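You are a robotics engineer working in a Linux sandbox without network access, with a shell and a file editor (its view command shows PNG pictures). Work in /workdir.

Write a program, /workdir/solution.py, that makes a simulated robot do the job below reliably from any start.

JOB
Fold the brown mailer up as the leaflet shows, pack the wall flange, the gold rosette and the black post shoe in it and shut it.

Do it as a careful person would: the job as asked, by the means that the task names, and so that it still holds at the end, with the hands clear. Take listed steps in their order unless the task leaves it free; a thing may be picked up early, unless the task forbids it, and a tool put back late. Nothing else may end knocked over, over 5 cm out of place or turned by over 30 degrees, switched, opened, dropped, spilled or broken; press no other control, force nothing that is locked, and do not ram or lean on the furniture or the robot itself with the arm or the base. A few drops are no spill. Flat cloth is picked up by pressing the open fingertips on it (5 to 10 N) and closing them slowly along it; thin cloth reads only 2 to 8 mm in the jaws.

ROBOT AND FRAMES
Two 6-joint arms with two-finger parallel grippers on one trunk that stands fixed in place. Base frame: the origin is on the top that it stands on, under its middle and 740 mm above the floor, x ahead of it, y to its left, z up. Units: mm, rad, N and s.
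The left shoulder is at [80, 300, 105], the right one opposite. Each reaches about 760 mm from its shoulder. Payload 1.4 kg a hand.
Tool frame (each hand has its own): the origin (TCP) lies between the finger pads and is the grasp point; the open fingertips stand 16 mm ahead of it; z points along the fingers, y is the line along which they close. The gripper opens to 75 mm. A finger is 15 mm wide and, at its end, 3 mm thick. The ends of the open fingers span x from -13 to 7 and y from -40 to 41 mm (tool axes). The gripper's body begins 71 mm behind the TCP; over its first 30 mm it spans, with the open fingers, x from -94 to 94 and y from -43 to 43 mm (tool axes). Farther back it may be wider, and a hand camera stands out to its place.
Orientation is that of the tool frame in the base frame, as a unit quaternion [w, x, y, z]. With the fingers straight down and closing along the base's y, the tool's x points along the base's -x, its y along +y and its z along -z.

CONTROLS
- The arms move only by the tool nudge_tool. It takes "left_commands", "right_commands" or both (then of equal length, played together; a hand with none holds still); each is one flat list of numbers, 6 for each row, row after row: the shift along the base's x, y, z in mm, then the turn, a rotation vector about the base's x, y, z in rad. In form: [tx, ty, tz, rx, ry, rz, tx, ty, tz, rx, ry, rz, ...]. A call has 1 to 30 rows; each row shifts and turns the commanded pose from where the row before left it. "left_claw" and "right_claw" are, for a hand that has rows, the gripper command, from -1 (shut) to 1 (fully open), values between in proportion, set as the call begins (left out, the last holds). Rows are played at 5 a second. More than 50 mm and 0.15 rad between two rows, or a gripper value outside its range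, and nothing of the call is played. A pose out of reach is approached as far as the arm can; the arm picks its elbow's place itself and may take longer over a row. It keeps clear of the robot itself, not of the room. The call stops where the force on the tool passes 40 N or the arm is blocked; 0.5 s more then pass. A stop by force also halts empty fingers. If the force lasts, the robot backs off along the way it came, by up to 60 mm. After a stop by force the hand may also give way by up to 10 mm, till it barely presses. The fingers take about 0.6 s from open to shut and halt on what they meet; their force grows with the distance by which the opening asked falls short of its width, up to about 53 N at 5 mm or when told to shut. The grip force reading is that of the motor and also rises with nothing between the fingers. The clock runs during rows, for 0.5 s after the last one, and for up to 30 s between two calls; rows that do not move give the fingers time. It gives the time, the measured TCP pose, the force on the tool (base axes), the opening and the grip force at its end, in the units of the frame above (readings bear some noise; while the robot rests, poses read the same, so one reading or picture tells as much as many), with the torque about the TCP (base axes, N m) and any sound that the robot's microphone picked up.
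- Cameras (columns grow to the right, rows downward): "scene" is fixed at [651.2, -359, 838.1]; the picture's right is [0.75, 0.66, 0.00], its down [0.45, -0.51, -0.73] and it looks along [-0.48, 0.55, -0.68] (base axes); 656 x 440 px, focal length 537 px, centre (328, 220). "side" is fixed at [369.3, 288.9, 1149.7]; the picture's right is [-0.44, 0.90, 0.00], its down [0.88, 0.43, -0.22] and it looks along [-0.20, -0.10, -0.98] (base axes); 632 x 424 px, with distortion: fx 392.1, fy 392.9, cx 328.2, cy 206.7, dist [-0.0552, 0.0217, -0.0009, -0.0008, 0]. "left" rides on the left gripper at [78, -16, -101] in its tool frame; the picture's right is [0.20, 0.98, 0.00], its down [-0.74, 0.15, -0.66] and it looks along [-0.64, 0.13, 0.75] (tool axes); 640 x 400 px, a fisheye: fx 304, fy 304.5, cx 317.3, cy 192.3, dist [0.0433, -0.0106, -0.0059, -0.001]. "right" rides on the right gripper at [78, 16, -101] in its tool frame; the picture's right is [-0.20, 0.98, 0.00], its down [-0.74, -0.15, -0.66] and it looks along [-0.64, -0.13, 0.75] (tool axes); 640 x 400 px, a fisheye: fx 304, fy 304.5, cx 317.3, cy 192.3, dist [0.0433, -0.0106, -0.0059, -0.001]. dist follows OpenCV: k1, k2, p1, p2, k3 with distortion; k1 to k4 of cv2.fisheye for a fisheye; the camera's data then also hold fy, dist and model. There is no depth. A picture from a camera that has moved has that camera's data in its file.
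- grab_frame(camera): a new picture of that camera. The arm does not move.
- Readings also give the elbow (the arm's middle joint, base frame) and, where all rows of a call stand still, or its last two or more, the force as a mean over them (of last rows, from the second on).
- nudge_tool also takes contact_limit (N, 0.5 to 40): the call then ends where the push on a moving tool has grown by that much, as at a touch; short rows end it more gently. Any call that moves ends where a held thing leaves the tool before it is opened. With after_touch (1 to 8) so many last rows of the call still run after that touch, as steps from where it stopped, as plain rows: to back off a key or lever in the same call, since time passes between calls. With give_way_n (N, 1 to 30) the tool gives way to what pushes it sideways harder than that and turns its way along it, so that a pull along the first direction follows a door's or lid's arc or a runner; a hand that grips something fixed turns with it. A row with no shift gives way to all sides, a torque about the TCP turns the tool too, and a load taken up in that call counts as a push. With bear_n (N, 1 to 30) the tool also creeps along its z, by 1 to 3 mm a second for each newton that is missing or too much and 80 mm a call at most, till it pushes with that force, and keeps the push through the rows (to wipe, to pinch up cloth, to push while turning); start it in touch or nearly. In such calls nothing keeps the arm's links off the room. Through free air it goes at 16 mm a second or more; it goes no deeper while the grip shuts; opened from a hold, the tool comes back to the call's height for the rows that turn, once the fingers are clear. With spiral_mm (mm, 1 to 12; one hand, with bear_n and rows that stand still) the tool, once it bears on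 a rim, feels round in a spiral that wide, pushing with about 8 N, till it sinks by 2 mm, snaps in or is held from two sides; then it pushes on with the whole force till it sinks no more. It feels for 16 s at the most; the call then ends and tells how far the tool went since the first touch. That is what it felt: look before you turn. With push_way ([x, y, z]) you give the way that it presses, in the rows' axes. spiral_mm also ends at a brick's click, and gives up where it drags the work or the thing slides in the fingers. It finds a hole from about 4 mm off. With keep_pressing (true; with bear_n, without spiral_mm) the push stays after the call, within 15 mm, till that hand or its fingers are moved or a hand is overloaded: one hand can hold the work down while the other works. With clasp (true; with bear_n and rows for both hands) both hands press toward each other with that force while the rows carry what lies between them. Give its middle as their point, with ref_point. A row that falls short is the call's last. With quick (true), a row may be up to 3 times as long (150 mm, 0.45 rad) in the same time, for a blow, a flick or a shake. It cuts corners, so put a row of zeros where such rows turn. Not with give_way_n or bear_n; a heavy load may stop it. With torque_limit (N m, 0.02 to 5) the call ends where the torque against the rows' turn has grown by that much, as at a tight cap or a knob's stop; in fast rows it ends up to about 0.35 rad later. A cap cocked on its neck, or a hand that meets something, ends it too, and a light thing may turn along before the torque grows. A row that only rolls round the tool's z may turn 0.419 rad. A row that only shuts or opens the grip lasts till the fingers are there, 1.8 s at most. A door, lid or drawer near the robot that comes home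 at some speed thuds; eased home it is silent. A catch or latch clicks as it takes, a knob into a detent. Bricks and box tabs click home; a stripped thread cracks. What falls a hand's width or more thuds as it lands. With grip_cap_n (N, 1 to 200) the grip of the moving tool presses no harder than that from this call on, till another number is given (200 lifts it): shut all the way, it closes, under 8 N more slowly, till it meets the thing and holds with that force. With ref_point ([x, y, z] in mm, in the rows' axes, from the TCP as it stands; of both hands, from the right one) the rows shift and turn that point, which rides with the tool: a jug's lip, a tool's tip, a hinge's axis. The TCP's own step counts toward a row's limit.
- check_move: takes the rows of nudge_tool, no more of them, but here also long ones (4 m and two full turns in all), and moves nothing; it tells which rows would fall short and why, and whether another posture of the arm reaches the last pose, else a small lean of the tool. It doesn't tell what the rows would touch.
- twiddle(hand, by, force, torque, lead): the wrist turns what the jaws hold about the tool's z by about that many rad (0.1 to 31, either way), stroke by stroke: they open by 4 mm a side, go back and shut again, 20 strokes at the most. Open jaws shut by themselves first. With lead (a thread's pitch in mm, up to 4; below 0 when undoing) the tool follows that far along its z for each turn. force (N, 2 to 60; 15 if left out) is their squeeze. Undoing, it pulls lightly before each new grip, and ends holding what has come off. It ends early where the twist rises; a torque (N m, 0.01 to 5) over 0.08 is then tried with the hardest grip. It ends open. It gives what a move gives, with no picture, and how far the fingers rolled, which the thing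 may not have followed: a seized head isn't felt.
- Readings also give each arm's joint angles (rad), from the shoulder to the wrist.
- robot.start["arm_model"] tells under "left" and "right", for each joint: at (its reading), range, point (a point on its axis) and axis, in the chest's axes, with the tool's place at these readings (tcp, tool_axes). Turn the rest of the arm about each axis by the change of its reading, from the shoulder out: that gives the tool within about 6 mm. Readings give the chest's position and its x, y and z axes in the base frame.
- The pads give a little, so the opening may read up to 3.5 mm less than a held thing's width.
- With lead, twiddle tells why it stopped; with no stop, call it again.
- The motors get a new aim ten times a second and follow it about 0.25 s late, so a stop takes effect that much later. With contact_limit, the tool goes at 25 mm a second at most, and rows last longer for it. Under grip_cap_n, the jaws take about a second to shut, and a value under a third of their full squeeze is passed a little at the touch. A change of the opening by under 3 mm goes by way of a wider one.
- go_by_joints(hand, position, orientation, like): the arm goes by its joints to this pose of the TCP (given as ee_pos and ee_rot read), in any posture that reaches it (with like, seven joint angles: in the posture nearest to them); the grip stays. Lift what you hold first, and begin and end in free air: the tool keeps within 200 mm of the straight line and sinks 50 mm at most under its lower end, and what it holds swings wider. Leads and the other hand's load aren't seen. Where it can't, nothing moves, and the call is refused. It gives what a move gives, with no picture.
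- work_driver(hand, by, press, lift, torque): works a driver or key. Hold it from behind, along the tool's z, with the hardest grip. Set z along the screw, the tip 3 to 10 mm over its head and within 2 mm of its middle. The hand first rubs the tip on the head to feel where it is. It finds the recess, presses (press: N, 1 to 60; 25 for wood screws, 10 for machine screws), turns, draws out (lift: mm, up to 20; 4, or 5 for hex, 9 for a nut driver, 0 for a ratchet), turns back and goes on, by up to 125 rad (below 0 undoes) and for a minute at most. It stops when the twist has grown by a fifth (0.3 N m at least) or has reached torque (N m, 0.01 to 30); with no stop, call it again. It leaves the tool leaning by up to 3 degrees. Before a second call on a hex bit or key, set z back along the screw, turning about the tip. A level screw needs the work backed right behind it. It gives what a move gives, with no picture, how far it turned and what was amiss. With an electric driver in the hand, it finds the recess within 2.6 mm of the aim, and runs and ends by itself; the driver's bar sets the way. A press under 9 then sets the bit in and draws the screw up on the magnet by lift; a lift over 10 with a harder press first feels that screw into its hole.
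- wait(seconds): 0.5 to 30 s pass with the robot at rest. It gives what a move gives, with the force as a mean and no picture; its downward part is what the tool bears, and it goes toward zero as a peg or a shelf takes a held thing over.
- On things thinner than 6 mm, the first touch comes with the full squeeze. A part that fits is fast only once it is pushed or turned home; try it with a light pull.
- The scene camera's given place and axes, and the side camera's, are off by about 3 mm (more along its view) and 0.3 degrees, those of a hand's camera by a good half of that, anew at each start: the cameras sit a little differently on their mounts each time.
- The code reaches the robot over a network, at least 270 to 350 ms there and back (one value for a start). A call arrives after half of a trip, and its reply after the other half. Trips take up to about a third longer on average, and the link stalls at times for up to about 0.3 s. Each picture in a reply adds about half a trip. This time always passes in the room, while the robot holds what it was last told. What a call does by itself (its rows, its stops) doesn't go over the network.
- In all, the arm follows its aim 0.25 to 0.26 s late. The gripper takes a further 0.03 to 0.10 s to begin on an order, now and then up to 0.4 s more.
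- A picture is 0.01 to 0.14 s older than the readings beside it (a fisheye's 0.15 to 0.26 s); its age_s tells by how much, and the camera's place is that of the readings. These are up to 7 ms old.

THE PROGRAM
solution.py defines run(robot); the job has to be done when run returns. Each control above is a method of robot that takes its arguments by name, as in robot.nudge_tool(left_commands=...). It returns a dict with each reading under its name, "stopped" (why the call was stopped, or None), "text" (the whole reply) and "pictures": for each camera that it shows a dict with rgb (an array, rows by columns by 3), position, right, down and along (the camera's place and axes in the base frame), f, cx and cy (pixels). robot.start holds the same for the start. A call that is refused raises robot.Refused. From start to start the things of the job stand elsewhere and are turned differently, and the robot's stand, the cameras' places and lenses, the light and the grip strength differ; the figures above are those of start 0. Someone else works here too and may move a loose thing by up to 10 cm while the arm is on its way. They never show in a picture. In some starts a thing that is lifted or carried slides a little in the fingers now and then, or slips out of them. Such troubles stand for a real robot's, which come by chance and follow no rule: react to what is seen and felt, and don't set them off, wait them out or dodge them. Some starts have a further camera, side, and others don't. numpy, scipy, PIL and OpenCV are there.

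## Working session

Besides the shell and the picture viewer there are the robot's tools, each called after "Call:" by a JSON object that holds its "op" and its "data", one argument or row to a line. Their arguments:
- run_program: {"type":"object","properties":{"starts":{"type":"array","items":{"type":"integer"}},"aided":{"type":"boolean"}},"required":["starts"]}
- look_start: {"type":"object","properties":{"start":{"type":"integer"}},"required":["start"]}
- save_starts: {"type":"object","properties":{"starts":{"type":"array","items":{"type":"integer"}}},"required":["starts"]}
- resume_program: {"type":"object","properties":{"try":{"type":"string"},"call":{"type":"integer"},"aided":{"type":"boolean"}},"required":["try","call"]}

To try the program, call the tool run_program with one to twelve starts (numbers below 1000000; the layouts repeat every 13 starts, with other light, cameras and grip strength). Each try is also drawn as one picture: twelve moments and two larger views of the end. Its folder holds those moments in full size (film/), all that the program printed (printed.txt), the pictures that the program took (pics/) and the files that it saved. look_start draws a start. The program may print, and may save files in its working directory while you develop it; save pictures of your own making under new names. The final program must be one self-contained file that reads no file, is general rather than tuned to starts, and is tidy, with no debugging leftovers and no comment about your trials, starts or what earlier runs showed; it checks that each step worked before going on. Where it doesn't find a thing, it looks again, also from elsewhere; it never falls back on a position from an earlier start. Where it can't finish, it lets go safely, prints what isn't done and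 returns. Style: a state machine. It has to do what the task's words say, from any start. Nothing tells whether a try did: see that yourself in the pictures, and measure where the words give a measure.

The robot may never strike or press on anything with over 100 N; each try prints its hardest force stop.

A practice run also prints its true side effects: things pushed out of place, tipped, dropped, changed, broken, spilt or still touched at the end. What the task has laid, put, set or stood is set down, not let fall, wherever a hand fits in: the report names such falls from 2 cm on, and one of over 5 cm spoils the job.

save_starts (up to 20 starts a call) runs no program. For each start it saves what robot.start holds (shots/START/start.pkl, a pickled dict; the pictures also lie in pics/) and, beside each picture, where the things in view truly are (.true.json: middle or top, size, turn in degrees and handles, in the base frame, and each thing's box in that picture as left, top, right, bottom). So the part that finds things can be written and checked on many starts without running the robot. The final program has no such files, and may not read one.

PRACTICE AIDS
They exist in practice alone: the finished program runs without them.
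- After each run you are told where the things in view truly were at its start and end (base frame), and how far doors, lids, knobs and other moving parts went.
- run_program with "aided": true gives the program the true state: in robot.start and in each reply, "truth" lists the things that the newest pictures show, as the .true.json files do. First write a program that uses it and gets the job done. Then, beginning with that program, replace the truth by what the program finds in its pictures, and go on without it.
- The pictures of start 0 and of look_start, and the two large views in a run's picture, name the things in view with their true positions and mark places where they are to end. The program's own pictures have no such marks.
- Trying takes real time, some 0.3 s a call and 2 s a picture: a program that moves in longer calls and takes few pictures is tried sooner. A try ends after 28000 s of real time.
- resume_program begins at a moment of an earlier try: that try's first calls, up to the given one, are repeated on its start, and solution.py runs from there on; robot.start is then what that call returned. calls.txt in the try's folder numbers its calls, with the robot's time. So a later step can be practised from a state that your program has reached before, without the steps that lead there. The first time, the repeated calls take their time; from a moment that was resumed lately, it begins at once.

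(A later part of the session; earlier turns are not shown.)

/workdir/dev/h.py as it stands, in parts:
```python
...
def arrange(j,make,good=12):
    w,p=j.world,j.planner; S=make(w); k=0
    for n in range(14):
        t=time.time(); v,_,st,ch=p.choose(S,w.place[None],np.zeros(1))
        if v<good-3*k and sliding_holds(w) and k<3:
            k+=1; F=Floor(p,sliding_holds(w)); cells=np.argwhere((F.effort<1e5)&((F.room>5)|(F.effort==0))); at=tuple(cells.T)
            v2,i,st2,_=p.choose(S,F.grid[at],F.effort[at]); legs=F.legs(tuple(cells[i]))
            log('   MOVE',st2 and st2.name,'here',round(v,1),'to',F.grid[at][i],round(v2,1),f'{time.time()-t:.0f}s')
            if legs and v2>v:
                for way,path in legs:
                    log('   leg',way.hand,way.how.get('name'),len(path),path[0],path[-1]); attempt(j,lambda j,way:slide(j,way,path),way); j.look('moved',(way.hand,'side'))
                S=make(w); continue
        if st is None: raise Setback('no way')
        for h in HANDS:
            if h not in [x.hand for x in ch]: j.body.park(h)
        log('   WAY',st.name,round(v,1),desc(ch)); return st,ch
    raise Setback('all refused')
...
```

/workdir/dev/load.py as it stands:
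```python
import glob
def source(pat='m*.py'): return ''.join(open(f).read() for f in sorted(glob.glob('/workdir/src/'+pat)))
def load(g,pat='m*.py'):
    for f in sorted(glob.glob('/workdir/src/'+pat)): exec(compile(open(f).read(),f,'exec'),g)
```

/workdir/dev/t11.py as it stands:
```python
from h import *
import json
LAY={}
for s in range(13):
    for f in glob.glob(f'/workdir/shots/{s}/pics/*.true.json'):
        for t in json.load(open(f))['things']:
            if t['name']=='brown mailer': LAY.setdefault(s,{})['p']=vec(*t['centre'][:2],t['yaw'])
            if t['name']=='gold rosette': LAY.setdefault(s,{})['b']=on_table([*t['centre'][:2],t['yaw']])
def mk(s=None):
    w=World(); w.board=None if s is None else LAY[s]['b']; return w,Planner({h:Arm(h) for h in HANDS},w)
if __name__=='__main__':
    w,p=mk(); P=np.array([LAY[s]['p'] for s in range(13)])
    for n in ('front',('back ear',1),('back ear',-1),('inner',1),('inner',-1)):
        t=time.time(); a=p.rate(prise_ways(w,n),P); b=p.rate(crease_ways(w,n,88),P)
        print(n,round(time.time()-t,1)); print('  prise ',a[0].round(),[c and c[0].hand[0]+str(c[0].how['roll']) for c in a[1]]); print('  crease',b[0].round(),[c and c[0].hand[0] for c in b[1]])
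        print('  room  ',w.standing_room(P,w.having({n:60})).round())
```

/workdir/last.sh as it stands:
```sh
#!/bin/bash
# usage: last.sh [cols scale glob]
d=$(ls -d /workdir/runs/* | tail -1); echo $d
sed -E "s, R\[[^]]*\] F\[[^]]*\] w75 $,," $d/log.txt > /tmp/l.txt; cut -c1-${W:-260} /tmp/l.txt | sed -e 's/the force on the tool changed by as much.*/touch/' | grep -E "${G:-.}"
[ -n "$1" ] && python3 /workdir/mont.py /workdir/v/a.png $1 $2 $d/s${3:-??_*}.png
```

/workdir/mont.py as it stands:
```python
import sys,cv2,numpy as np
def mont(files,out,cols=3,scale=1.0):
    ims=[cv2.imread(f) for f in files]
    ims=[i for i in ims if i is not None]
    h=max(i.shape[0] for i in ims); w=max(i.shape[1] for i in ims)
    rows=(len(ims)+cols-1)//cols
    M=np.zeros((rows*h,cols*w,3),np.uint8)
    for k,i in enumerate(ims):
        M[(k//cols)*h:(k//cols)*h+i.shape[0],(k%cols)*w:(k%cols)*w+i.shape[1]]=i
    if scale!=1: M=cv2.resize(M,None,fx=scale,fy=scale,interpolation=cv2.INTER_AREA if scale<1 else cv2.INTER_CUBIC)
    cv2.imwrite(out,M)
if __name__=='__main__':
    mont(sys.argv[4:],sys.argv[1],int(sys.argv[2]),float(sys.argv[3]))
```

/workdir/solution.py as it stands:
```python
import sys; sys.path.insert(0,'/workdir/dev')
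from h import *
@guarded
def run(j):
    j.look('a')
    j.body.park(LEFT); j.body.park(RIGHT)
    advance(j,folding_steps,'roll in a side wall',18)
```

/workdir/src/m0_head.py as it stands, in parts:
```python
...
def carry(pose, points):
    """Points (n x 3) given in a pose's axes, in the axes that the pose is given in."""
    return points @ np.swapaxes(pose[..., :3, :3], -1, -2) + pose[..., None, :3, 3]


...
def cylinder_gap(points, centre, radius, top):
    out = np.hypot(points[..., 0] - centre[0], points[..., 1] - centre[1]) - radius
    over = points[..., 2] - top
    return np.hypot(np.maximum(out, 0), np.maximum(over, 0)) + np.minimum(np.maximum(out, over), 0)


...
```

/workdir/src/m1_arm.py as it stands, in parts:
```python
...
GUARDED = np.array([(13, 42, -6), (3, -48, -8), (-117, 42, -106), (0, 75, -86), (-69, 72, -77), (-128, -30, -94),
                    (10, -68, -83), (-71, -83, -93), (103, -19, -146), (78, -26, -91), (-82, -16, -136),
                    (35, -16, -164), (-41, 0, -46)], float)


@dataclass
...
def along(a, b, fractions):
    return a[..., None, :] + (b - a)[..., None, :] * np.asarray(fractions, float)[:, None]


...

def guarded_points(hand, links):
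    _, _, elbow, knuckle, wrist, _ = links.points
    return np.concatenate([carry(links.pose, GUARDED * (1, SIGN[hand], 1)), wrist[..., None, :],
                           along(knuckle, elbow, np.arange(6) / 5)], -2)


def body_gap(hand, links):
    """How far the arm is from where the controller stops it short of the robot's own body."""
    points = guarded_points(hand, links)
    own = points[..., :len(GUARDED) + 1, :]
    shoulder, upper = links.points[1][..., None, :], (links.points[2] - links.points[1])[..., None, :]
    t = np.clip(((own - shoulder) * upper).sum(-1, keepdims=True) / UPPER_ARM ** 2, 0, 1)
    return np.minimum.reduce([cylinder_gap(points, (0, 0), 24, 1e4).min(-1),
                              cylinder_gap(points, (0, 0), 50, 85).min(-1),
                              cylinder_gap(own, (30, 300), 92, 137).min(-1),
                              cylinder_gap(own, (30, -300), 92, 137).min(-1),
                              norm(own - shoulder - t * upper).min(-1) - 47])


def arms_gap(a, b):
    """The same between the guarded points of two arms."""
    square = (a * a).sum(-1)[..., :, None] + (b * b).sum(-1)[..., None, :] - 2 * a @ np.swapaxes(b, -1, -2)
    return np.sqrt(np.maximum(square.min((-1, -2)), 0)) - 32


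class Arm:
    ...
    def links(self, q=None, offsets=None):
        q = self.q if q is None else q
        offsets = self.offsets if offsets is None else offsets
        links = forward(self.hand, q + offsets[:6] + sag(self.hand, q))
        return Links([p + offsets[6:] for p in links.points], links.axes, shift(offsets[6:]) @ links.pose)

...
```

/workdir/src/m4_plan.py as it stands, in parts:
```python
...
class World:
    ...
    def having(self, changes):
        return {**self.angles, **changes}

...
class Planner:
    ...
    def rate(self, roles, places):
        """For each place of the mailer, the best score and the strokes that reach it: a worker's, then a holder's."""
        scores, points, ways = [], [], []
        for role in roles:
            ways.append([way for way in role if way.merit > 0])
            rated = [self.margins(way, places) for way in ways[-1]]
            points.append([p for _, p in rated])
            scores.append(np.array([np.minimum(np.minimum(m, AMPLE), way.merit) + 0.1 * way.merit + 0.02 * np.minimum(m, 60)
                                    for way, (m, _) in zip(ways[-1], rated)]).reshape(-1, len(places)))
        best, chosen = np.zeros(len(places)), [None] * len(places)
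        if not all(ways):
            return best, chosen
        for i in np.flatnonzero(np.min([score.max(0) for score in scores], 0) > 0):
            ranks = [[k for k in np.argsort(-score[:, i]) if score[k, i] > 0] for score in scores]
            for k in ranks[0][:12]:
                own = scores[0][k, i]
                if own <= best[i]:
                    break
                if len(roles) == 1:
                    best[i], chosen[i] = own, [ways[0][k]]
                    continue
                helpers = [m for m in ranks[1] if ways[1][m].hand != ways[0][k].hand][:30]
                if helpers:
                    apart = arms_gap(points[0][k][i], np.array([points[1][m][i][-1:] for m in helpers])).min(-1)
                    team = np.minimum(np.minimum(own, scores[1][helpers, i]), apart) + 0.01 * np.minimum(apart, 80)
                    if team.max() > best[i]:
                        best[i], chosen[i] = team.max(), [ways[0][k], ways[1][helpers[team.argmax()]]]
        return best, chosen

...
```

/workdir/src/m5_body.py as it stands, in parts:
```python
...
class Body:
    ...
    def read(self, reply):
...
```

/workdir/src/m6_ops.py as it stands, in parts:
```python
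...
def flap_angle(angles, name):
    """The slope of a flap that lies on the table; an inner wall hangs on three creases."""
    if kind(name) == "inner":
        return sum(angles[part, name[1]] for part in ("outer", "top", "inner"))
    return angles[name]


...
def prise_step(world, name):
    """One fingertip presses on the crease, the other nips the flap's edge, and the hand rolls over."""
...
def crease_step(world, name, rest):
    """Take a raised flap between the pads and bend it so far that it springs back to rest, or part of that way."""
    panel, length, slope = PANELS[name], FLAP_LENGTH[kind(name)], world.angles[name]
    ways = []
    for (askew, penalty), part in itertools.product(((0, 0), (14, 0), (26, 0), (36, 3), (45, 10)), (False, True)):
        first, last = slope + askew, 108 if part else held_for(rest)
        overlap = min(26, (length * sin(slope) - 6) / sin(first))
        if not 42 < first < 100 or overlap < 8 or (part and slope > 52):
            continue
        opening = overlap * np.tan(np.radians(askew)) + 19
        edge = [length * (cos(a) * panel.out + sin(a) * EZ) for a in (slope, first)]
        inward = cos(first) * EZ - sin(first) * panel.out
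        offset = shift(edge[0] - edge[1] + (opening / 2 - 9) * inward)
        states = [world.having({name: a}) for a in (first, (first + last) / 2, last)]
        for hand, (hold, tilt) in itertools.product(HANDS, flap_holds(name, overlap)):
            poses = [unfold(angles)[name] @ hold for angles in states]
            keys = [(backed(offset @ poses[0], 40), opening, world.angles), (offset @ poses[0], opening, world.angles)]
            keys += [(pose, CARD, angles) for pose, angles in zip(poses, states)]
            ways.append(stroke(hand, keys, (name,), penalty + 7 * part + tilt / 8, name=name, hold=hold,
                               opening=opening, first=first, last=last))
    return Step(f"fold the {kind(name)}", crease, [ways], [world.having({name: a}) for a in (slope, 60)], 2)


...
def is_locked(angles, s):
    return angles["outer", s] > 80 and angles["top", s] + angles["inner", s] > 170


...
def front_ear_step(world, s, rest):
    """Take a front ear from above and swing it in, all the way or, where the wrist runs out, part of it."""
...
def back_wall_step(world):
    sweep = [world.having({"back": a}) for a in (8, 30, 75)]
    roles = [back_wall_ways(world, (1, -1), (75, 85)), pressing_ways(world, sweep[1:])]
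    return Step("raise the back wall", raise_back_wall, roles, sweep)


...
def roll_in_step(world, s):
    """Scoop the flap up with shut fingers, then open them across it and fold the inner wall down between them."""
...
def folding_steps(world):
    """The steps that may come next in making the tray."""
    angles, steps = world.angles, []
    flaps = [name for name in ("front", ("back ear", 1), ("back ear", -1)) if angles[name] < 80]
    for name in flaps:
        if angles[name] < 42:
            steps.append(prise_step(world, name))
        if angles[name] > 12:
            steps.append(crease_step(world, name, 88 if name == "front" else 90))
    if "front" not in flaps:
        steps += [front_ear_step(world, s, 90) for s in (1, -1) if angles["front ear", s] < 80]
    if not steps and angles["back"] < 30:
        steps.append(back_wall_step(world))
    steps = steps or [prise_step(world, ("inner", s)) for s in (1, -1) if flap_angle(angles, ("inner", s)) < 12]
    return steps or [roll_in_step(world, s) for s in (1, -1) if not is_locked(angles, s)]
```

Call:
{"op": "resume_program", "data": {
  "try": "037_start12",
  "call": 271,
  "aided": true
}}

```text
start 12: the program ran to its end; ended at 776 s after 63 calls; force stops 0; side effects: none; picture: runs/039_start12/film.png
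truly, at the start (base frame, mm): brown mailer middle [132.0, -75.0, 2.0], turned -97.0 degrees; wall flange middle [171.0, -455.0, 24.0], turned -122.0 degrees; brown mailer inside top [136.0, -76.0, 3.0], turned -97.0 degrees; gold rosette middle [243.0, -500.0, 24.0], turned -122.0 degrees; black post shoe middle [315.0, -545.0, 23.0], turned -122.0 degrees; order board middle [243.0, -500.0, 8.0], turned -122.0 degrees; brown mailer left lid wing middle [326.0, 16.0, 2.0], turned to 0.0 degrees (shut 90.0, open 0.0); brown mailer left inner wall middle [157.0, 134.0, 2.0], turned to 0.0 degrees (shut 90.0, open 0.0); brown mailer left back ear middle [236.0, 33.0, 2.0], turned to 0.0 degrees (shut 90.0, open 0.0); brown mailer left wall top middle [152.0, 96.0, 2.0], turned to 0.0 degrees (shut 90.0, open 0.0); brown mailer left outer wall middle [148.0, 58.0, 2.0], turned to -0.0 degrees (shut 90.0, open 0.0); brown mailer right inner wall middle [108.0, -285.0, 2.0], turned to 0.0 degrees (shut 90.0, open 0.0); brown mailer right wall top middle [112.0, -247.0, 2.0], turned to 0.0 degrees (shut 90.0, open 0.0); brown mailer lid middle [314.0, -97.0, 2.0], turned to -0.0 degrees (shut 90.0, open 0.0); brown mailer tuck flap middle [400.0, -107.0, 2.0], turned to -0.0 degrees (shut 90.0, open 0.0); leaflet middle [540.0, -106.0, 133.0], turned -89.0 degrees
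truly, at the end (base frame, mm): brown mailer middle [174.0, 56.0, 2.0], turned 170.0 degrees; wall flange middle [171.0, -455.0, 24.0], turned -122.0 degrees; brown mailer inside top [173.0, 52.0, 3.0], turned 170.0 degrees; gold rosette middle [243.0, -500.0, 24.0], turned -122.0 degrees; black post shoe middle [315.0, -545.0, 23.0], turned -122.0 degrees; brown mailer lid middle [142.0, -123.0, 2.0], turned to -0.0 degrees (shut 90.0, open 0.0); brown mailer back wall middle [158.0, -34.0, 2.0], turned to -0.0 degrees (shut 90.0, open 0.0); brown mailer tuck flap middle [127.0, -209.0, 2.0], turned to 0.2 degrees (shut 90.0, open 0.0); brown mailer right lid wing middle [30.0, -103.0, 2.0], turned to 0.4 degrees (shut 90.0, open 0.0); brown mailer right back ear middle [64.0, -16.0, 27.0], turned to 88.0 degrees (shut 90.0, open 0.0); brown mailer left lid wing middle [254.0, -143.0, 2.0], turned to 1.0 degrees (shut 90.0, open 0.0); brown mailer left back ear middle [253.0, -50.0, 27.0], turned to 85.5 degrees (shut 90.0, open 0.0); leaflet middle [540.0, -106.0, 133.0], turned -89.0 degrees; brown mailer right outer wall middle [42.0, 80.0, 2.0], turned to 0.0 degrees (shut 90.0, open 0.0); brown mailer right front ear middle [86.0, 108.0, 38.0], turned to 87.9 degrees (shut 90.0, open 0.0); brown mailer left outer wall middle [306.0, 33.0, 2.0], turned to 0.0 degrees (shut 90.0, open 0.0)
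truly, parts that move: brown mailer left lid wing turns from 90 (shut) to 0 (open) degrees: 0 at the start, 0 to 1.1 on the way, 1 at the end; brown mailer left inner wall turns from 90 (shut) to 0 (open) degrees: 0 at the start, 0 to 0 on the way, -0 at the end; brown mailer left back ear turns from 90 (shut) to 0 (open) degrees: 0 at the start, 0 to 85.5 on the way, 85.5 at the end; brown mailer left wall top turns from 90 (shut) to 0 (open) degrees: 0 at the start, 0 to 0 on the way, -0 at the end; brown mailer left outer wall turns from 90 (shut) to 0 (open) degrees: -0 at the start, -0 to 0.4 on the way, 0 at the end; brown mailer right inner wall turns from 90 (shut) to 0 (open) degrees: 0 at the start, 0 to 0.2 on the way, 0.2 at the end; brown mailer right wall top turns from 90 (shut) to 0 (open) degrees: 0 at the start, 0 to 0.4 on the way, 0.4 at the end; brown mailer lid turns from 90 (shut) to 0 (open) degrees: -0 at the start, -0 to 0.1 on the way, -0 at the end
```

```bash
cd /workdir; G='WAY|REFU|MOVE|leg|SETBACK|STOP|SOUND|STATE [0-9]+ (f|moved)|stopped' W=330 ./last.sh
```

```text
/workdir/runs/039_start12
   WAY fold in a front ear 12.0 left m8 LFe last=151 [-115.  -34.   44.] | right m22  [45. 95.  3.]
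   SETBACK the stroke is out of reach right hand would fall short: row 2, 3, 4 (row 2: the arm would meet the robot's body; short by 11.0 mm and 0.017 rad; no clear posture reaches the last pose from here; it
   STATE 13 f [211.  85.  74.] tilt 0  front=83 RFe=88 RBe=88 LFe=54 LBe=86 Lw=1
   MOVE fold in a front ear here 9.5 to [175.  52. 170.] 19.5 7s
   leg left front 10 [211.  85.  74.] [175.  52. 170.]
   STATE 25 moved [174.  55. 170.] tilt 0  front=83 RFe=88 RBe=88 LFe=54 LBe=86 Lw=1?
   WAY fold in a front ear 21.6 right m17 LFe last=151 [-115.  -34.   44.] | left m25  [  0. 180.   3.]
   SETBACK the stroke is out of reach right hand would fall short: row 2, 4, 5, 6 (row 2: the arm would meet the other arm; short by 40.0 mm and 0.0 rad; no clear posture reaches the last pose from here; it d
   STATE 42 f [174.  56. 170.] tilt 0  front=83? RFe=88? RBe=88 LFe=54 LBe=86 Lw=1
   WAY fold in a front ear 21.1 right m17 LFe last=151 [-115.  -34.   44.] | left m25  [  0. 180.   3.]
   SETBACK the arm was stopped on its way 
   STATE 49 f [174.  56. 170.] tilt 0  front=83? RFe=88? RBe=88 LFe=54 LBe=86 Lw=1
   WAY fold in a front ear 21.1 right m17 LFe last=151 [-115.  -34.   44.] | left m25  [  0. 180.   3.]
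54 L (5,151,7.2)(5,201,6.4) up(-0.07,0.01,1.00) F(-1,0,2) w49.8 {'stopped': 'stopped in row 7 (left hand): the arm was blocked (forearm on the other arm); the commanded pose is now the measured one'}
   SETBACK a move was stopped 
   STATE 60 f [174.  56. 170.] tilt 0  front=83? RFe=88? RBe=88 LFe=54 LBe=86
   WAY fold in a front ear 14.1 left m10 LFe last=151 [-115.  -34.   44.] | right m25  [  0. 180.   3.]
   SETBACK the arm was stopped on its way 
STOP GiveUp('setbacks') [('h.py', 70), ('solution.py', 7), ('h.py', 105), ('h.py', 98)]
```

```bash
cd /workdir; cut -c1-290 runs/039_start12/log.txt | sed -n '26,70p'; python3 mont.py v/a.png 2 1 runs/039_start12/s041_*.png runs/039_start12/s042_*.png runs/039_start12/s059_*.png runs/039_start12/s060_*.png
```

```text
29 L (-1,156,3.4)(-1,205,3.6) up(0.01,-0.00,1.00) F(0,1,3) w49.8 
30 L (-0,155,1.7)(0,204,1.4) up(0.01,0.01,1.00) F(1,-4,15) w49.8 
31 R (-130,-6,98.1)(-150,-19,97.0) up(-0.27,0.33,0.90) F(3,6,-2) w23.6 
32 R (-130,-6,98.3)(-149,-20,97.2) up(-0.27,0.33,0.90) F(-0,3,-0) w23.6 {'right hand out of reach, approached as far as the arm can': 'row 1 (row 1: the arm would meet the other arm; short by 17.0 mm and 0.052 rad)'}
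   STATE 33 c [174.  55. 170.] tilt 0  front=83? RFe=88? RBe=88 LFe=54 LBe=86 Lw=1
   SETBACK the stroke is out of reach right hand would fall short: row 2, 4, 5, 6 (row 2: the arm would meet the other arm; short by 40.0 mm and 0.0 rad; no clear posture reaches the last pose from here; it d
35 R (-125,-3,98.6)(-153,-22,97.0) up(-0.28,0.33,0.90) F(1,4,-1) w33.4 
36 R (-124,1,119.6)(-151,-19,118.0) up(-0.28,0.32,0.90) F(4,5,-3) w33.4 {'right hand out of reach, approached as far as the arm can': 'row 1 (row 1: the arm would meet the other arm; short by 23.0 mm and 0.0 rad)'}
37 L (-1,153,1.4)(-1,212,2.1) up(0.00,-0.01,1.00) F(2,-1,16) w59.1 
38 L (-1,153,1.4)(-1,212,2.1) up(0.00,-0.01,1.00) F(1,0,18) w59.2 {'left hand out of reach, approached as far as the arm can': 'row 1 (row 1: the arm would meet the other arm; short by 45.0 mm and 0.0 rad)'}
   STATE 42 f [174.  56. 170.] tilt 0  front=83? RFe=88? RBe=88 LFe=54 LBe=86 Lw=1
   WAY fold in a front ear 21.1 right m17 LFe last=151 [-115.  -34.   44.] | left m25  [  0. 180.   3.]
43 L (-0,155,1.2)(-0,206,1.0) up(-0.00,0.00,1.00) F(3,-2,14) w51.4 {'left hand out of reach, approached as far as the arm can': 'row 1 (row 1: the arm would meet the other arm; short by 34.0 mm and 0.07 rad)'}
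   SETBACK the arm was stopped on its way 
44 L (-1,152,1.2)(-1,213,1.6) up(-0.00,-0.01,1.00) F(2,1,17) w60.8 
45 L (-1,152,1.2)(-1,213,1.6) up(-0.00,-0.01,1.00) F(1,1,18) w60.8 {'left hand out of reach, approached as far as the arm can': 'row 1 (row 1: the arm would meet the other arm; short by 23.0 mm and 0.0 rad)'}
   STATE 49 f [174.  56. 170.] tilt 0  front=83? RFe=88? RBe=88 LFe=54 LBe=86 Lw=1
   WAY fold in a front ear 21.1 right m17 LFe last=151 [-115.  -34.   44.] | left m25  [  0. 180.   3.]
50 L (0,155,-4.5)(0,205,-5.2) up(-0.03,0.01,1.00) F(2,-6,29) w50.1 
51 L (-1,156,1.1)(-1,206,0.7) up(-0.03,0.01,1.00) F(4,-6,15) w50.1 {'left hand out of reach, approached as far as the arm can': 'row 2 (row 2: the arm would meet the other arm; short by 29.0 mm and 0.017 rad)'}
   STATE 52 c [174.  56. 170.] tilt 0  front=83? RFe=88? RBe=88 LFe=54 LBe=86
54 L (5,151,7.2)(5,201,6.4) up(-0.07,0.01,1.00) F(-1,0,2) w49.8 {'stopped': 'stopped in row 7 (left hand): the arm was blocked (forearm on the other arm); the commanded pose is now the measured one'}
   SETBACK a move was stopped 
55 L (-0,150,3.9)(-0,210,3.3) up(-0.04,0.01,1.00) F(-2,-1,3) w60.0 
56 L (-1,137,24.5)(-2,197,20.5) up(-0.07,0.07,1.00) F(3,-9,-3) w60.0 
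   STATE 60 f [174.  56. 170.] tilt 0  front=83? RFe=88? RBe=88 LFe=54 LBe=86
   WAY fold in a front ear 14.1 left m10 LFe last=151 [-115.  -34.   44.] | right m25  [  0. 180.   3.]
61 R (-227,193,107.0)(-241,239,95.7) up(0.19,0.29,0.94) F(-2,1,2) w49.5 {'right hand out of reach, approached as far as the arm can': 'row 17 (row 17: the arm would meet the other arm; short by 27.0 mm and 0.14 rad)'}
   SETBACK the arm was stopped on its way 
STOP GiveUp('setbacks') [('h.py', 70), ('solution.py', 7), ('h.py', 105), ('h.py', 98)]
   STATE 63 stop [174.  56. 170.] tilt 0  front=83 RFe=88 RBe=88 LFe=54? LBe=86
```

View /workdir/v/a.png

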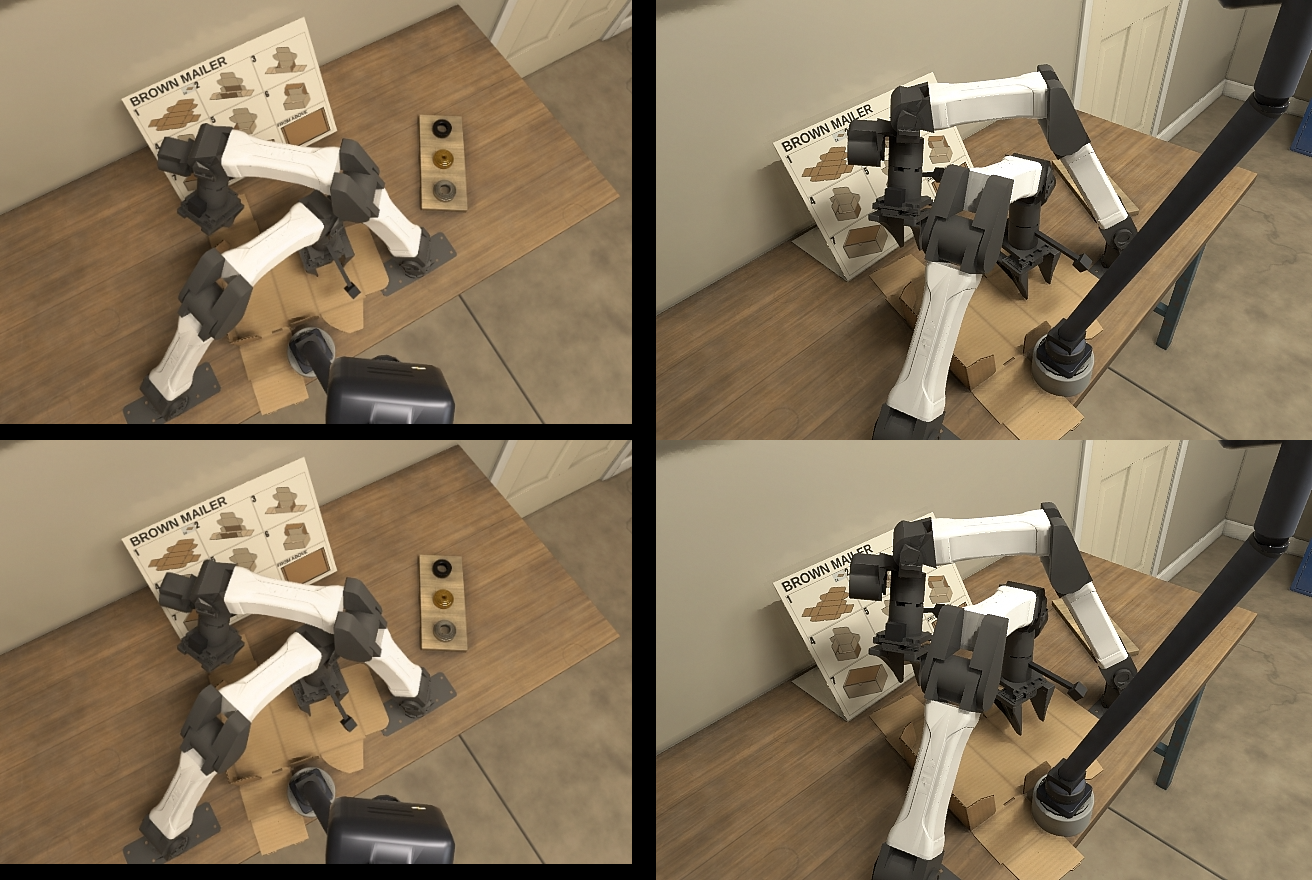

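```bash
cd /workdir; python3 - <<'E'
s=open('src/m1_arm.py').read()
old=s[s.index('def guarded_points('):s.index('def body_gap(')]
new='''def guarded_points(hand, links):
    _, shoulder, elbow, knuckle, wrist, _ = links.points
    return np.concatenate([carry(links.pose, GUARDED * (1, SIGN[hand], 1)), wrist[..., None, :],
                           along(knuckle, elbow, np.arange(5) / 5), along(elbow, shoulder, np.arange(4) / 4)], -2)


'''
s=s.replace(old,new)
s=s.replace('''    return np.minimum.reduce([cylinder_gap(points, (0, 0), 24, 1e4).min(-1),
                              cylinder_gap(points, (0, 0), 50, 85).min(-1),''','''    return np.minimum.reduce([(cylinder_gap(points, (0, 0), 8, 1e4) - GUARD_RADII).min(-1),
                              cylinder_gap(points, (0, 0), 50, 85).min(-1),''')
s=s.replace('''    return np.sqrt(np.maximum(square.min((-1, -2)), 0)) - 32''','''    return (np.sqrt(np.maximum(square, 0)) - GUARD_RADII - GUARD_RADII[:, None]).min((-1, -2))''')
s=s.replace('''(35, -16, -164), (-41, 0, -46)], float)
''','''(35, -16, -164), (-41, 0, -46)], float)
GUARD_RADII = np.array([16] * len(GUARDED) + [40] + [48] * 9, np.float32)      # then the wrist and the links
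''')
open('src/m1_arm.py','w').write(s)
s=open('src/m4_plan.py').read()
s=s.replace('''                    apart = arms_gap(points[0][k][i], np.array([points[1][m][i][-1:] for m in helpers])).min(-1)
''','''                    worker, holders = points[0][k][i], np.array([points[1][m][i][-1:] for m in helpers])
                    uncrossed = SIGN[ways[0][k].hand] * (worker[..., 0, 1] - holders[..., 0, 1]) - 50
                    apart = np.minimum(arms_gap(worker, holders), uncrossed).min(-1)
''')
open('src/m4_plan.py','w').write(s)
s=open('src/m6_ops.py').read()
s=s.replace("[world.having({name: a}) for a in (slope, 60)], 2)","[world.having({name: a}) for a in (slope, 60, 100, 140)], 2)")
old=s[s.index('    if "front" not in flaps:'):]
new='''    if not steps and angles["back"] < 30:
        steps.append(back_wall_step(world))
    steps = steps or [front_ear_step(world, s, 90) for s in (1, -1) if angles["front ear", s] < 80]
    steps = steps or [prise_step(world, ("inner", s)) for s in (1, -1) if flap_angle(angles, ("inner", s)) < 12]
    return steps or [roll_in_step(world, s) for s in (1, -1) if not is_locked(angles, s)]
'''
s=s.replace(old,new)
open('src/m6_ops.py','w').write(s)
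E
cd /tmp; python3 - <<'E'
import sys; sys.path.insert(0,'/workdir/dev')
from t11 import *
for s in range(13): b=LAY[s]['b']; print(s,LAY[s]['p'],b[:2,3],round(np.degrees(np.arctan2(b[1,0],b[0,0]))))
E
(timeout 570 python3 /workdir/dev/seq.py 12 0 7 9 > s1.txt 2>&1 & timeout 570 python3 /workdir/dev/seq.py 8 11 2 > s2.txt 2>&1; wait; cat s1.txt s2.txt)
```

```text
0 [130. 130.  99.] [122. 546.] 5
1 [143.  98.  81.] [ 61. 569.] 4
2 [150. 129.  65.] [169. 593.] 158
3 [183. 190.  95.] [  9. 576.] -4
4 [144. 111.  84.] [ 93. 594.] -33
5 [152. 105.  64.] [101. 552.] -129
6 [136. 138.  83.] [ 63. 609.] -149
7 [ 115. -113.  -91.] [ 199. -502.] -167
8 [ 136.  109. -100.] [ 266. -207.] -10
9 [184. 225.  94.] [128. 570.] -95
10 [169.  93. 106.] [171. 502.] 173
11 [140.  79. -74.] [ 307. -273.] 25
12 [132. -75. -97.] [ 243. -500.] -122
12 [132. -75. -97.] prLBe:r22 prRBe:r22 crLBe:l17 crLBe:r24 -1>(150,-141,-49) crRBe:r21 -1>(168,-42,-1) prfront:l20 crfront:r19 crfront:l23 -1>(186,-75,-25) raLBe:l12 foRFe:r15 -1>(204,57,-121) foLFe:l18 foLFe:l14 -1>(204,-42,-61) foRFe:r13 prRi:r20 -1>(186,24,-121) prLi:l19 -1>(204,24,-121) ro:l4 -1>(240,-75,-85) ro:r7 87s
0 [130. 130.  99.] prfront:l22 crfront:l17 -1>(202,130,99) crfront:l23 prLBe:l15 -1>(202,-68,135) crLBe:r22 -1>(220,-68,87) prRBe:r20 crRBe:l19 -1>(238,-35,87) crRBe:r22 -1>(184,64,-153) raRBe:r11 foLFe:l15 -1>(220,295,-105) foLFe:l19 -2>(202,-68,-57) foRFe:r16 foRFe:r14 prRi:r20 -1>(202,-167,-93) prLi:r19 -1>(202,-68,-57) ro:r4 -1>(220,-35,-105) ro:l6 83s
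7 [ 115. -113.  -91.] prLBe:r22 prRBe:r17 crLBe:l17 crLBe:r24 -1>(133,-113,-55) crRBe:r22 -1>(151,-14,-7) prfront:l20 -1>(187,-113,53) crfront:r21 -1>(187,-80,-31) raLBe:l11 foRFe:r15 -1>(205,19,-115) foLFe:l18 -1>(205,52,-127) foLFe:l13 -1>(205,-14,-103) foRFe:r12 prLi:l20 prRi:r19 -1>(169,19,-115) ro:l4 -1>(241,-47,-91) ro:r6 76s
9 [184. 225.  94.] prfront:l22 prfront:l9 crfront:l17 -1>(202,159,106) crfront:l23 -1>(220,93,106) prLBe:l21 crLBe:r19 -1>(238,27,94) crLBe:l22 prRBe:l20 -1>(202,60,46) crRBe:l22 -1>(184,-72,-26) raLBe:l11 foRFe:r15 -1>(238,-303,-86) foRFe:r19 -1>(202,60,-122) foLFe:l18 foLFe:l14 prLi:l20 -1>(202,192,-86) prRi:l19 -1>(202,60,-122) ro:l4 -1>(220,-6,-86) ro:r6 80s
8 [ 136.  109. -100.] prLBe:l22 crLBe:l19 prRBe:l17 crRBe:r17 crRBe:l24 -1>(118,175,-112) crLBe:l21 -1>(190,208,140) prfront:l20 -1>(190,109,140) crfront:l18 crfront:r24 -1>(136,175,116) STUCK raise the back wall 37s
11 [140.  79. -74.] prRBe:l22 prLBe:l22 crRBe:r17 crRBe:l23 -1>(122,211,-110) crLBe:l21 -1>(158,145,-38) prfront:l20 -1>(194,178,-26) crfront:l15 -1>(176,46,-38) crfront:l17 -1>(122,46,-86) raLBe:l8 -1>(212,46,-122) foLFe:l18 foLFe:l14 -1>(212,178,-98) foRFe:r17 -1>(212,-20,-110) foRFe:r12 prLi:l20 -1>(212,211,-86) prRi:l18 -1>(212,79,-122) ro:l3 -1>(212,79,-98) ro:r4 82s
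2 [150. 129.  65.] prfront:r21 crfront:r19 -1>(204,129,77) crfront:l23 -1>(222,96,101) prLBe:l20 crLBe:r19 -1>(240,30,89) crLBe:l22 prRBe:l21 -1>(186,63,41) crRBe:l22 -1>(186,-102,-31) raLBe:l8 foRFe:r15 -1>(222,-300,-79) foRFe:r19 -2>(204,30,-115) foLFe:l17 -1>(222,327,-103) foLFe:l13 prLi:l20 -1>(222,261,-103) prRi:l18 -1>(204,63,-115) ro:l2 -1>(240,-36,-91) ro:r6 80s
```

Call:
{"op": "resume_program", "data": {
  "try": "037_start12",
  "call": 177,
  "aided": true
}}

```text
start 12: the program ran to its end; ended at 531 s after 56 calls; force stops 0; side effects: none; picture: runs/040_start12/film.png
truly, at the start (base frame, mm): brown mailer middle [132.0, -75.0, 2.0], turned -97.0 degrees; wall flange middle [171.0, -455.0, 24.0], turned -122.0 degrees; brown mailer inside top [136.0, -76.0, 3.0], turned -97.0 degrees; gold rosette middle [243.0, -500.0, 24.0], turned -122.0 degrees; black post shoe middle [315.0, -545.0, 23.0], turned -122.0 degrees; order board middle [243.0, -500.0, 8.0], turned -122.0 degrees; brown mailer left lid wing middle [326.0, 16.0, 2.0], turned to 0.0 degrees (shut 90.0, open 0.0); brown mailer left inner wall middle [157.0, 134.0, 2.0], turned to 0.0 degrees (shut 90.0, open 0.0); brown mailer left back ear middle [236.0, 33.0, 2.0], turned to 0.0 degrees (shut 90.0, open 0.0); brown mailer left wall top middle [152.0, 96.0, 2.0], turned to 0.0 degrees (shut 90.0, open 0.0); brown mailer left outer wall middle [148.0, 58.0, 2.0], turned to -0.0 degrees (shut 90.0, open 0.0); brown mailer right inner wall middle [108.0, -285.0, 2.0], turned to 0.0 degrees (shut 90.0, open 0.0); brown mailer right wall top middle [112.0, -247.0, 2.0], turned to 0.0 degrees (shut 90.0, open 0.0); brown mailer lid middle [314.0, -97.0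, 2.0], turned to -0.0 degrees (shut 90.0, open 0.0); brown mailer tuck flap middle [400.0, -107.0, 2.0], turned to -0.0 degrees (shut 90.0, open 0.0); leaflet middle [540.0, -106.0, 133.0], turned -89.0 degrees
truly, at the end (base frame, mm): brown mailer middle [196.0, -80.0, 2.0], turned -33.0 degrees; wall flange middle [171.0, -455.0, 24.0], turned -122.0 degrees; brown mailer inside top [198.0, -77.0, 3.0], turned -33.0 degrees; gold rosette middle [243.0, -500.0, 24.0], turned -122.0 degrees; black post shoe middle [315.0, -545.0, 23.0], turned -122.0 degrees; brown mailer front wall middle [163.0, -132.0, 36.0], turned to 82.6 degrees (shut 90.0, open 0.0); brown mailer right front ear middle [263.0, -198.0, 35.0], turned to -0.9 degrees (shut 90.0, open 0.0); brown mailer right wall top middle [341.0, -175.0, 2.0], turned to 0.4 degrees (shut 90.0, open 0.0); brown mailer right inner wall middle [373.0, -196.0, 2.0], turned to 0.2 degrees (shut 90.0, open 0.0); brown mailer right outer wall middle [308.0, -154.0, 2.0], turned to 0.1 degrees (shut 90.0, open 0.0); brown mailer left front ear middle [59.0, -72.0, 34.0], turned to -16.0 degrees (shut 90.0, open 0.0); brown mailer right back ear middle [326.0, -57.0, 27.0], turned to 87.7 degrees (shut 90.0, open 0.0); brown mailer back wall middle [247.0, -3.0, 2.0], turned to -0.0 degrees (shut 90.0, open 0.0); brown mailer left back ear middle [165.0, 48.0, 27.0], turned to 85.6 degrees (shut 90.0, open 0.0); brown mailer left outer wall middle [84.0, -7.0, 2.0], turned to 0.1 degrees (shut 90.0, open 0.0); brown mailer left wall top middle [52.0, 14.0, 2.0], turned to -0.0 degrees (shut 90.0, open 0.0)
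truly, parts that move: brown mailer left lid wing turns from 90 (shut) to 0 (open) degrees: 0 at the start, 0 to 1.3 on the way, 1.3 at the end; brown mailer left inner wall turns from 90 (shut) to 0 (open) degrees: 0 at the start, 0 to 0 on the way, -0 at the end; brown mailer left back ear turns from 90 (shut) to 0 (open) degrees: 0 at the start, 0 to 85.6 on the way, 85.6 at the end; brown mailer left wall top turns from 90 (shut) to 0 (open) degrees: 0 at the start, -0.1 to 0 on the way, -0 at the end; brown mailer left outer wall turns from 90 (shut) to 0 (open) degrees: -0 at the start, -0 to 0.8 on the way, 0.1 at the end; brown mailer right inner wall turns from 90 (shut) to 0 (open) degrees: 0 at the start, 0 to 0.2 on the way, 0.2 at the end; brown mailer right wall top turns from 90 (shut) to 0 (open) degrees: 0 at the start, -0.1 to 0.4 on the way, 0.4 at the end; brown mailer lid turns from 90 (shut) to 0 (open) degrees: -0 at the start, -0 to 0.5 on the way, 0.1 at the end
```

```bash
cd /workdir; G='WAY|REFU|MOVE|leg|SETBACK|STOP|SOUND|STATE [0-9]+ (f|moved)|stopped' W=300 ./last.sh
```

```text
/workdir/runs/040_start12
   MOVE raise the back wall here -inf to [193. -85. 326.] 11.3 4s
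   leg left front 3 [157. -19. -10.] [193. -85. 326.]
   STATE 14 moved [196. -80. -33.] tilt 0  front=83 RBe=88 LFe=-16 LBe=86
   WAY raise the back wall 13.2 left m11 LBe last=75 lean=20 [-95.  98.  34.] | right m15  [135.   0.   3.]
   SETBACK the stroke is out of reach right hand would fall short: row 2, 3 (row 2: the arm would meet the other arm; short by 47.0 mm and 0.07 rad; no clear posture reaches the last pose from here; it does w
   STATE 24 f [196. -80. -33.] tilt 0  front=83 RBe=88 LFe=-16 LBe=86
   WAY raise the back wall 13.2 left m11 LBe last=75 lean=20 [-95.  98.  34.] | right m15  [135.   0.   3.]
   SETBACK the stroke is out of reach right hand would fall short: row 2, 3 (row 2: the arm would meet the other arm; short by 47.0 mm and 0.07 rad; no clear posture reaches the last pose from here; it does w
   STATE 33 f [196. -80. -33.] tilt 0  front=83 RBe=88 LFe=-16 LBe=86
   WAY raise the back wall 12.9 left m11 LBe last=75 lean=20 [-95.  98.  34.] | right m25  [135.   0.   3.]
   SETBACK the arm was stopped on its way 
   STATE 40 f [196. -80. -33.] tilt 0  front=83 RBe=88 LFe=-16 LBe=86
   WAY raise the back wall 12.9 left m11 LBe last=75 lean=20 [-95.  98.  34.] | right m25  [135.   0.   3.]
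   SETBACK the stroke is out of reach right hand would fall short: row 2, 3 (row 2: the arm would meet the other arm; short by 90.0 mm and 0.105 rad; no clear posture reaches the last pose from here)
   STATE 50 f [196. -80. -33.] tilt 0  front=83 RBe=88 LFe=-16 LBe=86
   MOVE raise the back wall here 11.9 to [196. -80. -33.] 11.9 3s
   WAY raise the back wall 11.9 left m11 LBe last=75 lean=20 [-95.  98.  34.] | right m25  [135.   0.   3.]
   SETBACK the stroke is out of reach right hand would fall short: row 2, 3 (row 2: the arm would meet the other arm; short by 90.0 mm and 0.105 rad; no clear posture reaches the last pose from here)
STOP GiveUp('setbacks') [('h.py', 70), ('solution.py', 7), ('h.py', 105), ('h.py', 98)]
```

```bash
cd /workdir; sed -i 's/if h not in \[x.hand for x in ch\]: j.body.park(h)/if h!=ch[-1].hand: j.body.park(h)/' dev/h.py; sed -i 's/^    j.body.park(LEFT); j.body.park(RIGHT)$//' solution.py; grep -n "park" dev/h.py
```

```text
90:            if h!=ch[-1].hand: j.body.park(h)
```

Call:
{"op": "resume_program", "data": {
  "try": "040_start12",
  "call": 191,
  "aided": true
}}

```text
start 12: the program ran to its end; ended at 687 s after 111 calls; force stops 0; side effects: none; picture: runs/041_start12/film.png
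truly, at the start (base frame, mm): brown mailer middle [132.0, -75.0, 2.0], turned -97.0 degrees; wall flange middle [171.0, -455.0, 24.0], turned -122.0 degrees; brown mailer inside top [136.0, -76.0, 3.0], turned -97.0 degrees; gold rosette middle [243.0, -500.0, 24.0], turned -122.0 degrees; black post shoe middle [315.0, -545.0, 23.0], turned -122.0 degrees; order board middle [243.0, -500.0, 8.0], turned -122.0 degrees; brown mailer left lid wing middle [326.0, 16.0, 2.0], turned to 0.0 degrees (shut 90.0, open 0.0); brown mailer left inner wall middle [157.0, 134.0, 2.0], turned to 0.0 degrees (shut 90.0, open 0.0); brown mailer left back ear middle [236.0, 33.0, 2.0], turned to 0.0 degrees (shut 90.0, open 0.0); brown mailer left wall top middle [152.0, 96.0, 2.0], turned to 0.0 degrees (shut 90.0, open 0.0); brown mailer left outer wall middle [148.0, 58.0, 2.0], turned to -0.0 degrees (shut 90.0, open 0.0); brown mailer right inner wall middle [108.0, -285.0, 2.0], turned to 0.0 degrees (shut 90.0, open 0.0); brown mailer right wall top middle [112.0, -247.0, 2.0], turned to 0.0 degrees (shut 90.0, open 0.0); brown mailer lid middle [314.0, -97.0, 2.0], turned to -0.0 degrees (shut 90.0, open 0.0); brown mailer tuck flap middle [400.0, -107.0, 2.0], turned to -0.0 degrees (shut 90.0, open 0.0); leaflet middle [540.0, -106.0, 133.0], turned -89.0 degrees
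truly, at the end (base frame, mm): brown mailer middle [181.0, -13.0, 3.0], turned -140.0 degrees; wall flange middle [171.0, -455.0, 24.0], turned -122.0 degrees; brown mailer inside top [183.0, -16.0, 5.0], turned -140.0 degrees; gold rosette middle [243.0, -500.0, 24.0], turned -122.0 degrees; black post shoe middle [315.0, -545.0, 23.0], turned -122.0 degrees; brown mailer front wall middle [131.0, 45.0, 33.0], turned to 54.5 degrees (shut 90.0, open 0.0); brown mailer left front ear middle [220.0, 125.0, 31.0], turned to -11.4 degrees (shut 90.0, open 0.0); brown mailer right front ear middle [71.0, -33.0, 45.0], turned to 86.7 degrees (shut 90.0, open 0.0); brown mailer left outer wall middle [283.0, 73.0, 3.0], turned to -3.3 degrees (shut 90.0, open 0.0); brown mailer left back ear middle [301.0, -8.0, 43.0], turned to 88.2 degrees (shut 90.0, open 0.0); brown mailer back wall middle [237.0, -80.0, 21.0], turned to 30.3 degrees (shut 90.0, open 0.0); brown mailer right outer wall middle [78.0, -100.0, 2.0], turned to 0.9 degrees (shut 90.0, open 0.0); brown mailer left wall top middle [313.0, 99.0, 2.0], turned to 1.3 degrees (shut 90.0, open 0.0); brown mailer right back ear middle [154.0, -132.0, 40.0], turned to 87.5 degrees (shut 90.0, open 0.0); brown mailer right wall top middle [49.0, -125.0, 2.0], turned to 0.1 degrees (shut 90.0, open 0.0); brown mailer left inner wall middle [342.0, 123.0, 2.0], turned to 1.1 degrees (shut 90.0, open 0.0)
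truly, parts that move: brown mailer left lid wing turns from 90 (shut) to 0 (open) degrees: 0 at the start, -1.4 to 1.3 on the way, -1.4 at the end; brown mailer left inner wall turns from 90 (shut) to 0 (open) degrees: 0 at the start, -0.1 to 1.1 on the way, 1.1 at the end; brown mailer left back ear turns from 90 (shut) to 0 (open) degrees: 0 at the start, 0 to 90.3 on the way, 88.2 at the end; brown mailer left wall top turns from 90 (shut) to 0 (open) degrees: 0 at the start, 0 to 1.3 on the way, 1.3 at the end; brown mailer left outer wall turns from 90 (shut) to 0 (open) degrees: -0 at the start, -5.4 to 0.3 on the way, -3.3 at the end; brown mailer right inner wall turns from 90 (shut) to 0 (open) degrees: 0 at the start, 0 to 0.2 on the way, 0.2 at the end; brown mailer right wall top turns from 90 (shut) to 0 (open) degrees: 0 at the start, -0.2 to 0.4 on the way, 0.1 at the end; brown mailer lid turns from 90 (shut) to 0 (open) degrees: -0 at the start, -0.1 to 0.1 on the way, 0.1 at the end
```

```bash
cd /workdir; G='WAY|REFU|MOVE|leg|SETBACK|STOP|SOUND|STATE [0-9]+ (f|moved)|stopped' W=300 ./last.sh
```

```text
/workdir/runs/041_start12
   WAY raise the back wall 13.2 left m11 LBe last=75 lean=20 [-95.  98.  34.] | right m15  [135.   0.   3.]
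   STATE 24 f [196. -81. -33.] tilt 0  front=82 back=32 RBe=88 LFe=-16? LBe=89 Lw=1
   WAY fold in a front ear 20.2 right m17 RFe last=95 [129. -62.  41.] | left m18  [-50.  20.   3.]
   STATE 46 f [196. -80. -33.] tilt 0  front=82 back=32 RFe=54 RBe=88 LFe=-16 LBe=89 Lw=1
   WAY fold in a front ear 14.4 right m10 RFe last=151 [115. -35.  45.] | left m19  [-50.  20.   3.]
   STATE 69 f [199. -80. -31.] tilt 0  front=80 back=32 RFe=87 RBe=88 LFe=-16 LBe=88 Lw=1
   MOVE fold in a front ear here -inf to [181.  19. 221.] 17.3 3s
   leg right front 10 [199. -80. -31.] [181.  19. 221.]
   STATE 82 moved [ 162.   27. -128.] tilt 24  front=77 back=29 RFe=87 RBe=88 LFe=-16 LBe=88 Lw=1?
   MOVE fold the front here -inf to [ 198.   27. -128.] 21.4 2s
   leg left front 3 [ 162.   27. -128.] [ 198.   27. -128.]
   SETBACK the card is not between the pads 
   STATE 96 moved [ 181.  -46. -159.] tilt 35  front=69 back=35 tuck=1 RFe=87 RBe=88? Ro=1 LFe=-16 LBe=88 Lw=1? Lo=-5 Lt=1
   MOVE fold the front here -inf to [ 199.  -79. -123.] 20.8 2s
   leg right front 4 [ 181.  -46. -159.] [ 199.  -79. -123.]
   SETBACK the card is not between the pads 
   STATE 109 moved [ 181.  -13. -140.] tilt 1  front=54 back=30 tuck=1? RFe=87 RBe=88 LFe=-11 LBe=88 Lw=-1? Lo=-3 Lt=1 Li=1
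STOP Setback('no way') [('h.py', 70), ('solution.py', 7), ('h.py', 105), ('h.py', 88)]
```

```bash
cd /workdir; awk '/^(1[0-9]|20|7[0-9]|80) /' runs/041_start12/log.txt | cut -c1-130; python3 mont.py v/a.png 3 0.8 runs/041_start12/s023_*.png runs/041_start12/s024_*.png runs/041_start12/s069_*.png runs/041_start12/s081_*.png runs/041_start12/s082_*.png runs/041_start12/s111_*.png
```

```text
12 L (-84,99,38.4)(-108,99,38.5) up(0.00,0.82,0.57) F(1,1,1) w23.7 
13 L (-94,98,39.4)(-96,98,39.4) up(-0.00,0.83,0.56) F(1,2,0) w2.3 
14 L (-94,98,39.4)(-96,98,39.5) up(-0.00,0.83,0.56) F(1,0,-1) w2.3 
15 L (-92,33,58.1)(-94,33,58.0) up(-0.01,-0.31,0.95) F(0,1,3) w2.3 
17 L (-92,65,60.3)(-94,65,60.2) up(-0.01,0.23,0.97) F(1,-2,1) w2.3 
18 L (-81,66,59.3)(-107,66,59.1) up(-0.01,0.23,0.97) F(-1,0,-0) w26.5 
19 L (-82,76,106.0)(-108,76,105.9) up(-0.01,0.23,0.97) F(-1,1,-1) w26.5 
20 R (119,-26,60.0)(154,9,59.7) up(0.29,-0.29,0.91) F(0,-1,-0) w49.8 
70 L (-181,527,157.5)(-138,501,157.7) up(-0.23,-0.38,0.90) F(1,-1,1) w50.7 
71 R (-30,-80,86.6)(-30,-56,90.9) up(0.26,-0.17,0.95) F(0,-1,-0) w24.0 
72 R (-34,-83,86.4)(-34,-59,90.5) up(0.26,-0.16,0.95) F(-0,0,-1) w24.0 
75 R (-45,-78,44.7)(-45,-54,48.6) up(0.27,-0.16,0.95) F(0,-1,1) w24.0 
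76 R (-44,-67,46.1)(-44,-64,46.6) up(0.26,-0.16,0.95) F(0,0,0) w3.0 
77 R (-45,-67,46.1)(-45,-64,46.6) up(0.26,-0.16,0.95) F(-0,0,0) w2.8 
78 R (-115,133,46.5)(-112,132,47.0) up(-0.23,-0.20,0.95) F(0,-4,-0) w2.7 
79 R (-40,-75,44.8)(-40,-51,48.7) up(0.26,-0.15,0.95) F(1,2,0) w23.6 
80 R (-27,-81,83.1)(-28,-58,86.9) up(0.26,-0.15,0.95) F(-1,0,-1) w23.7 
```

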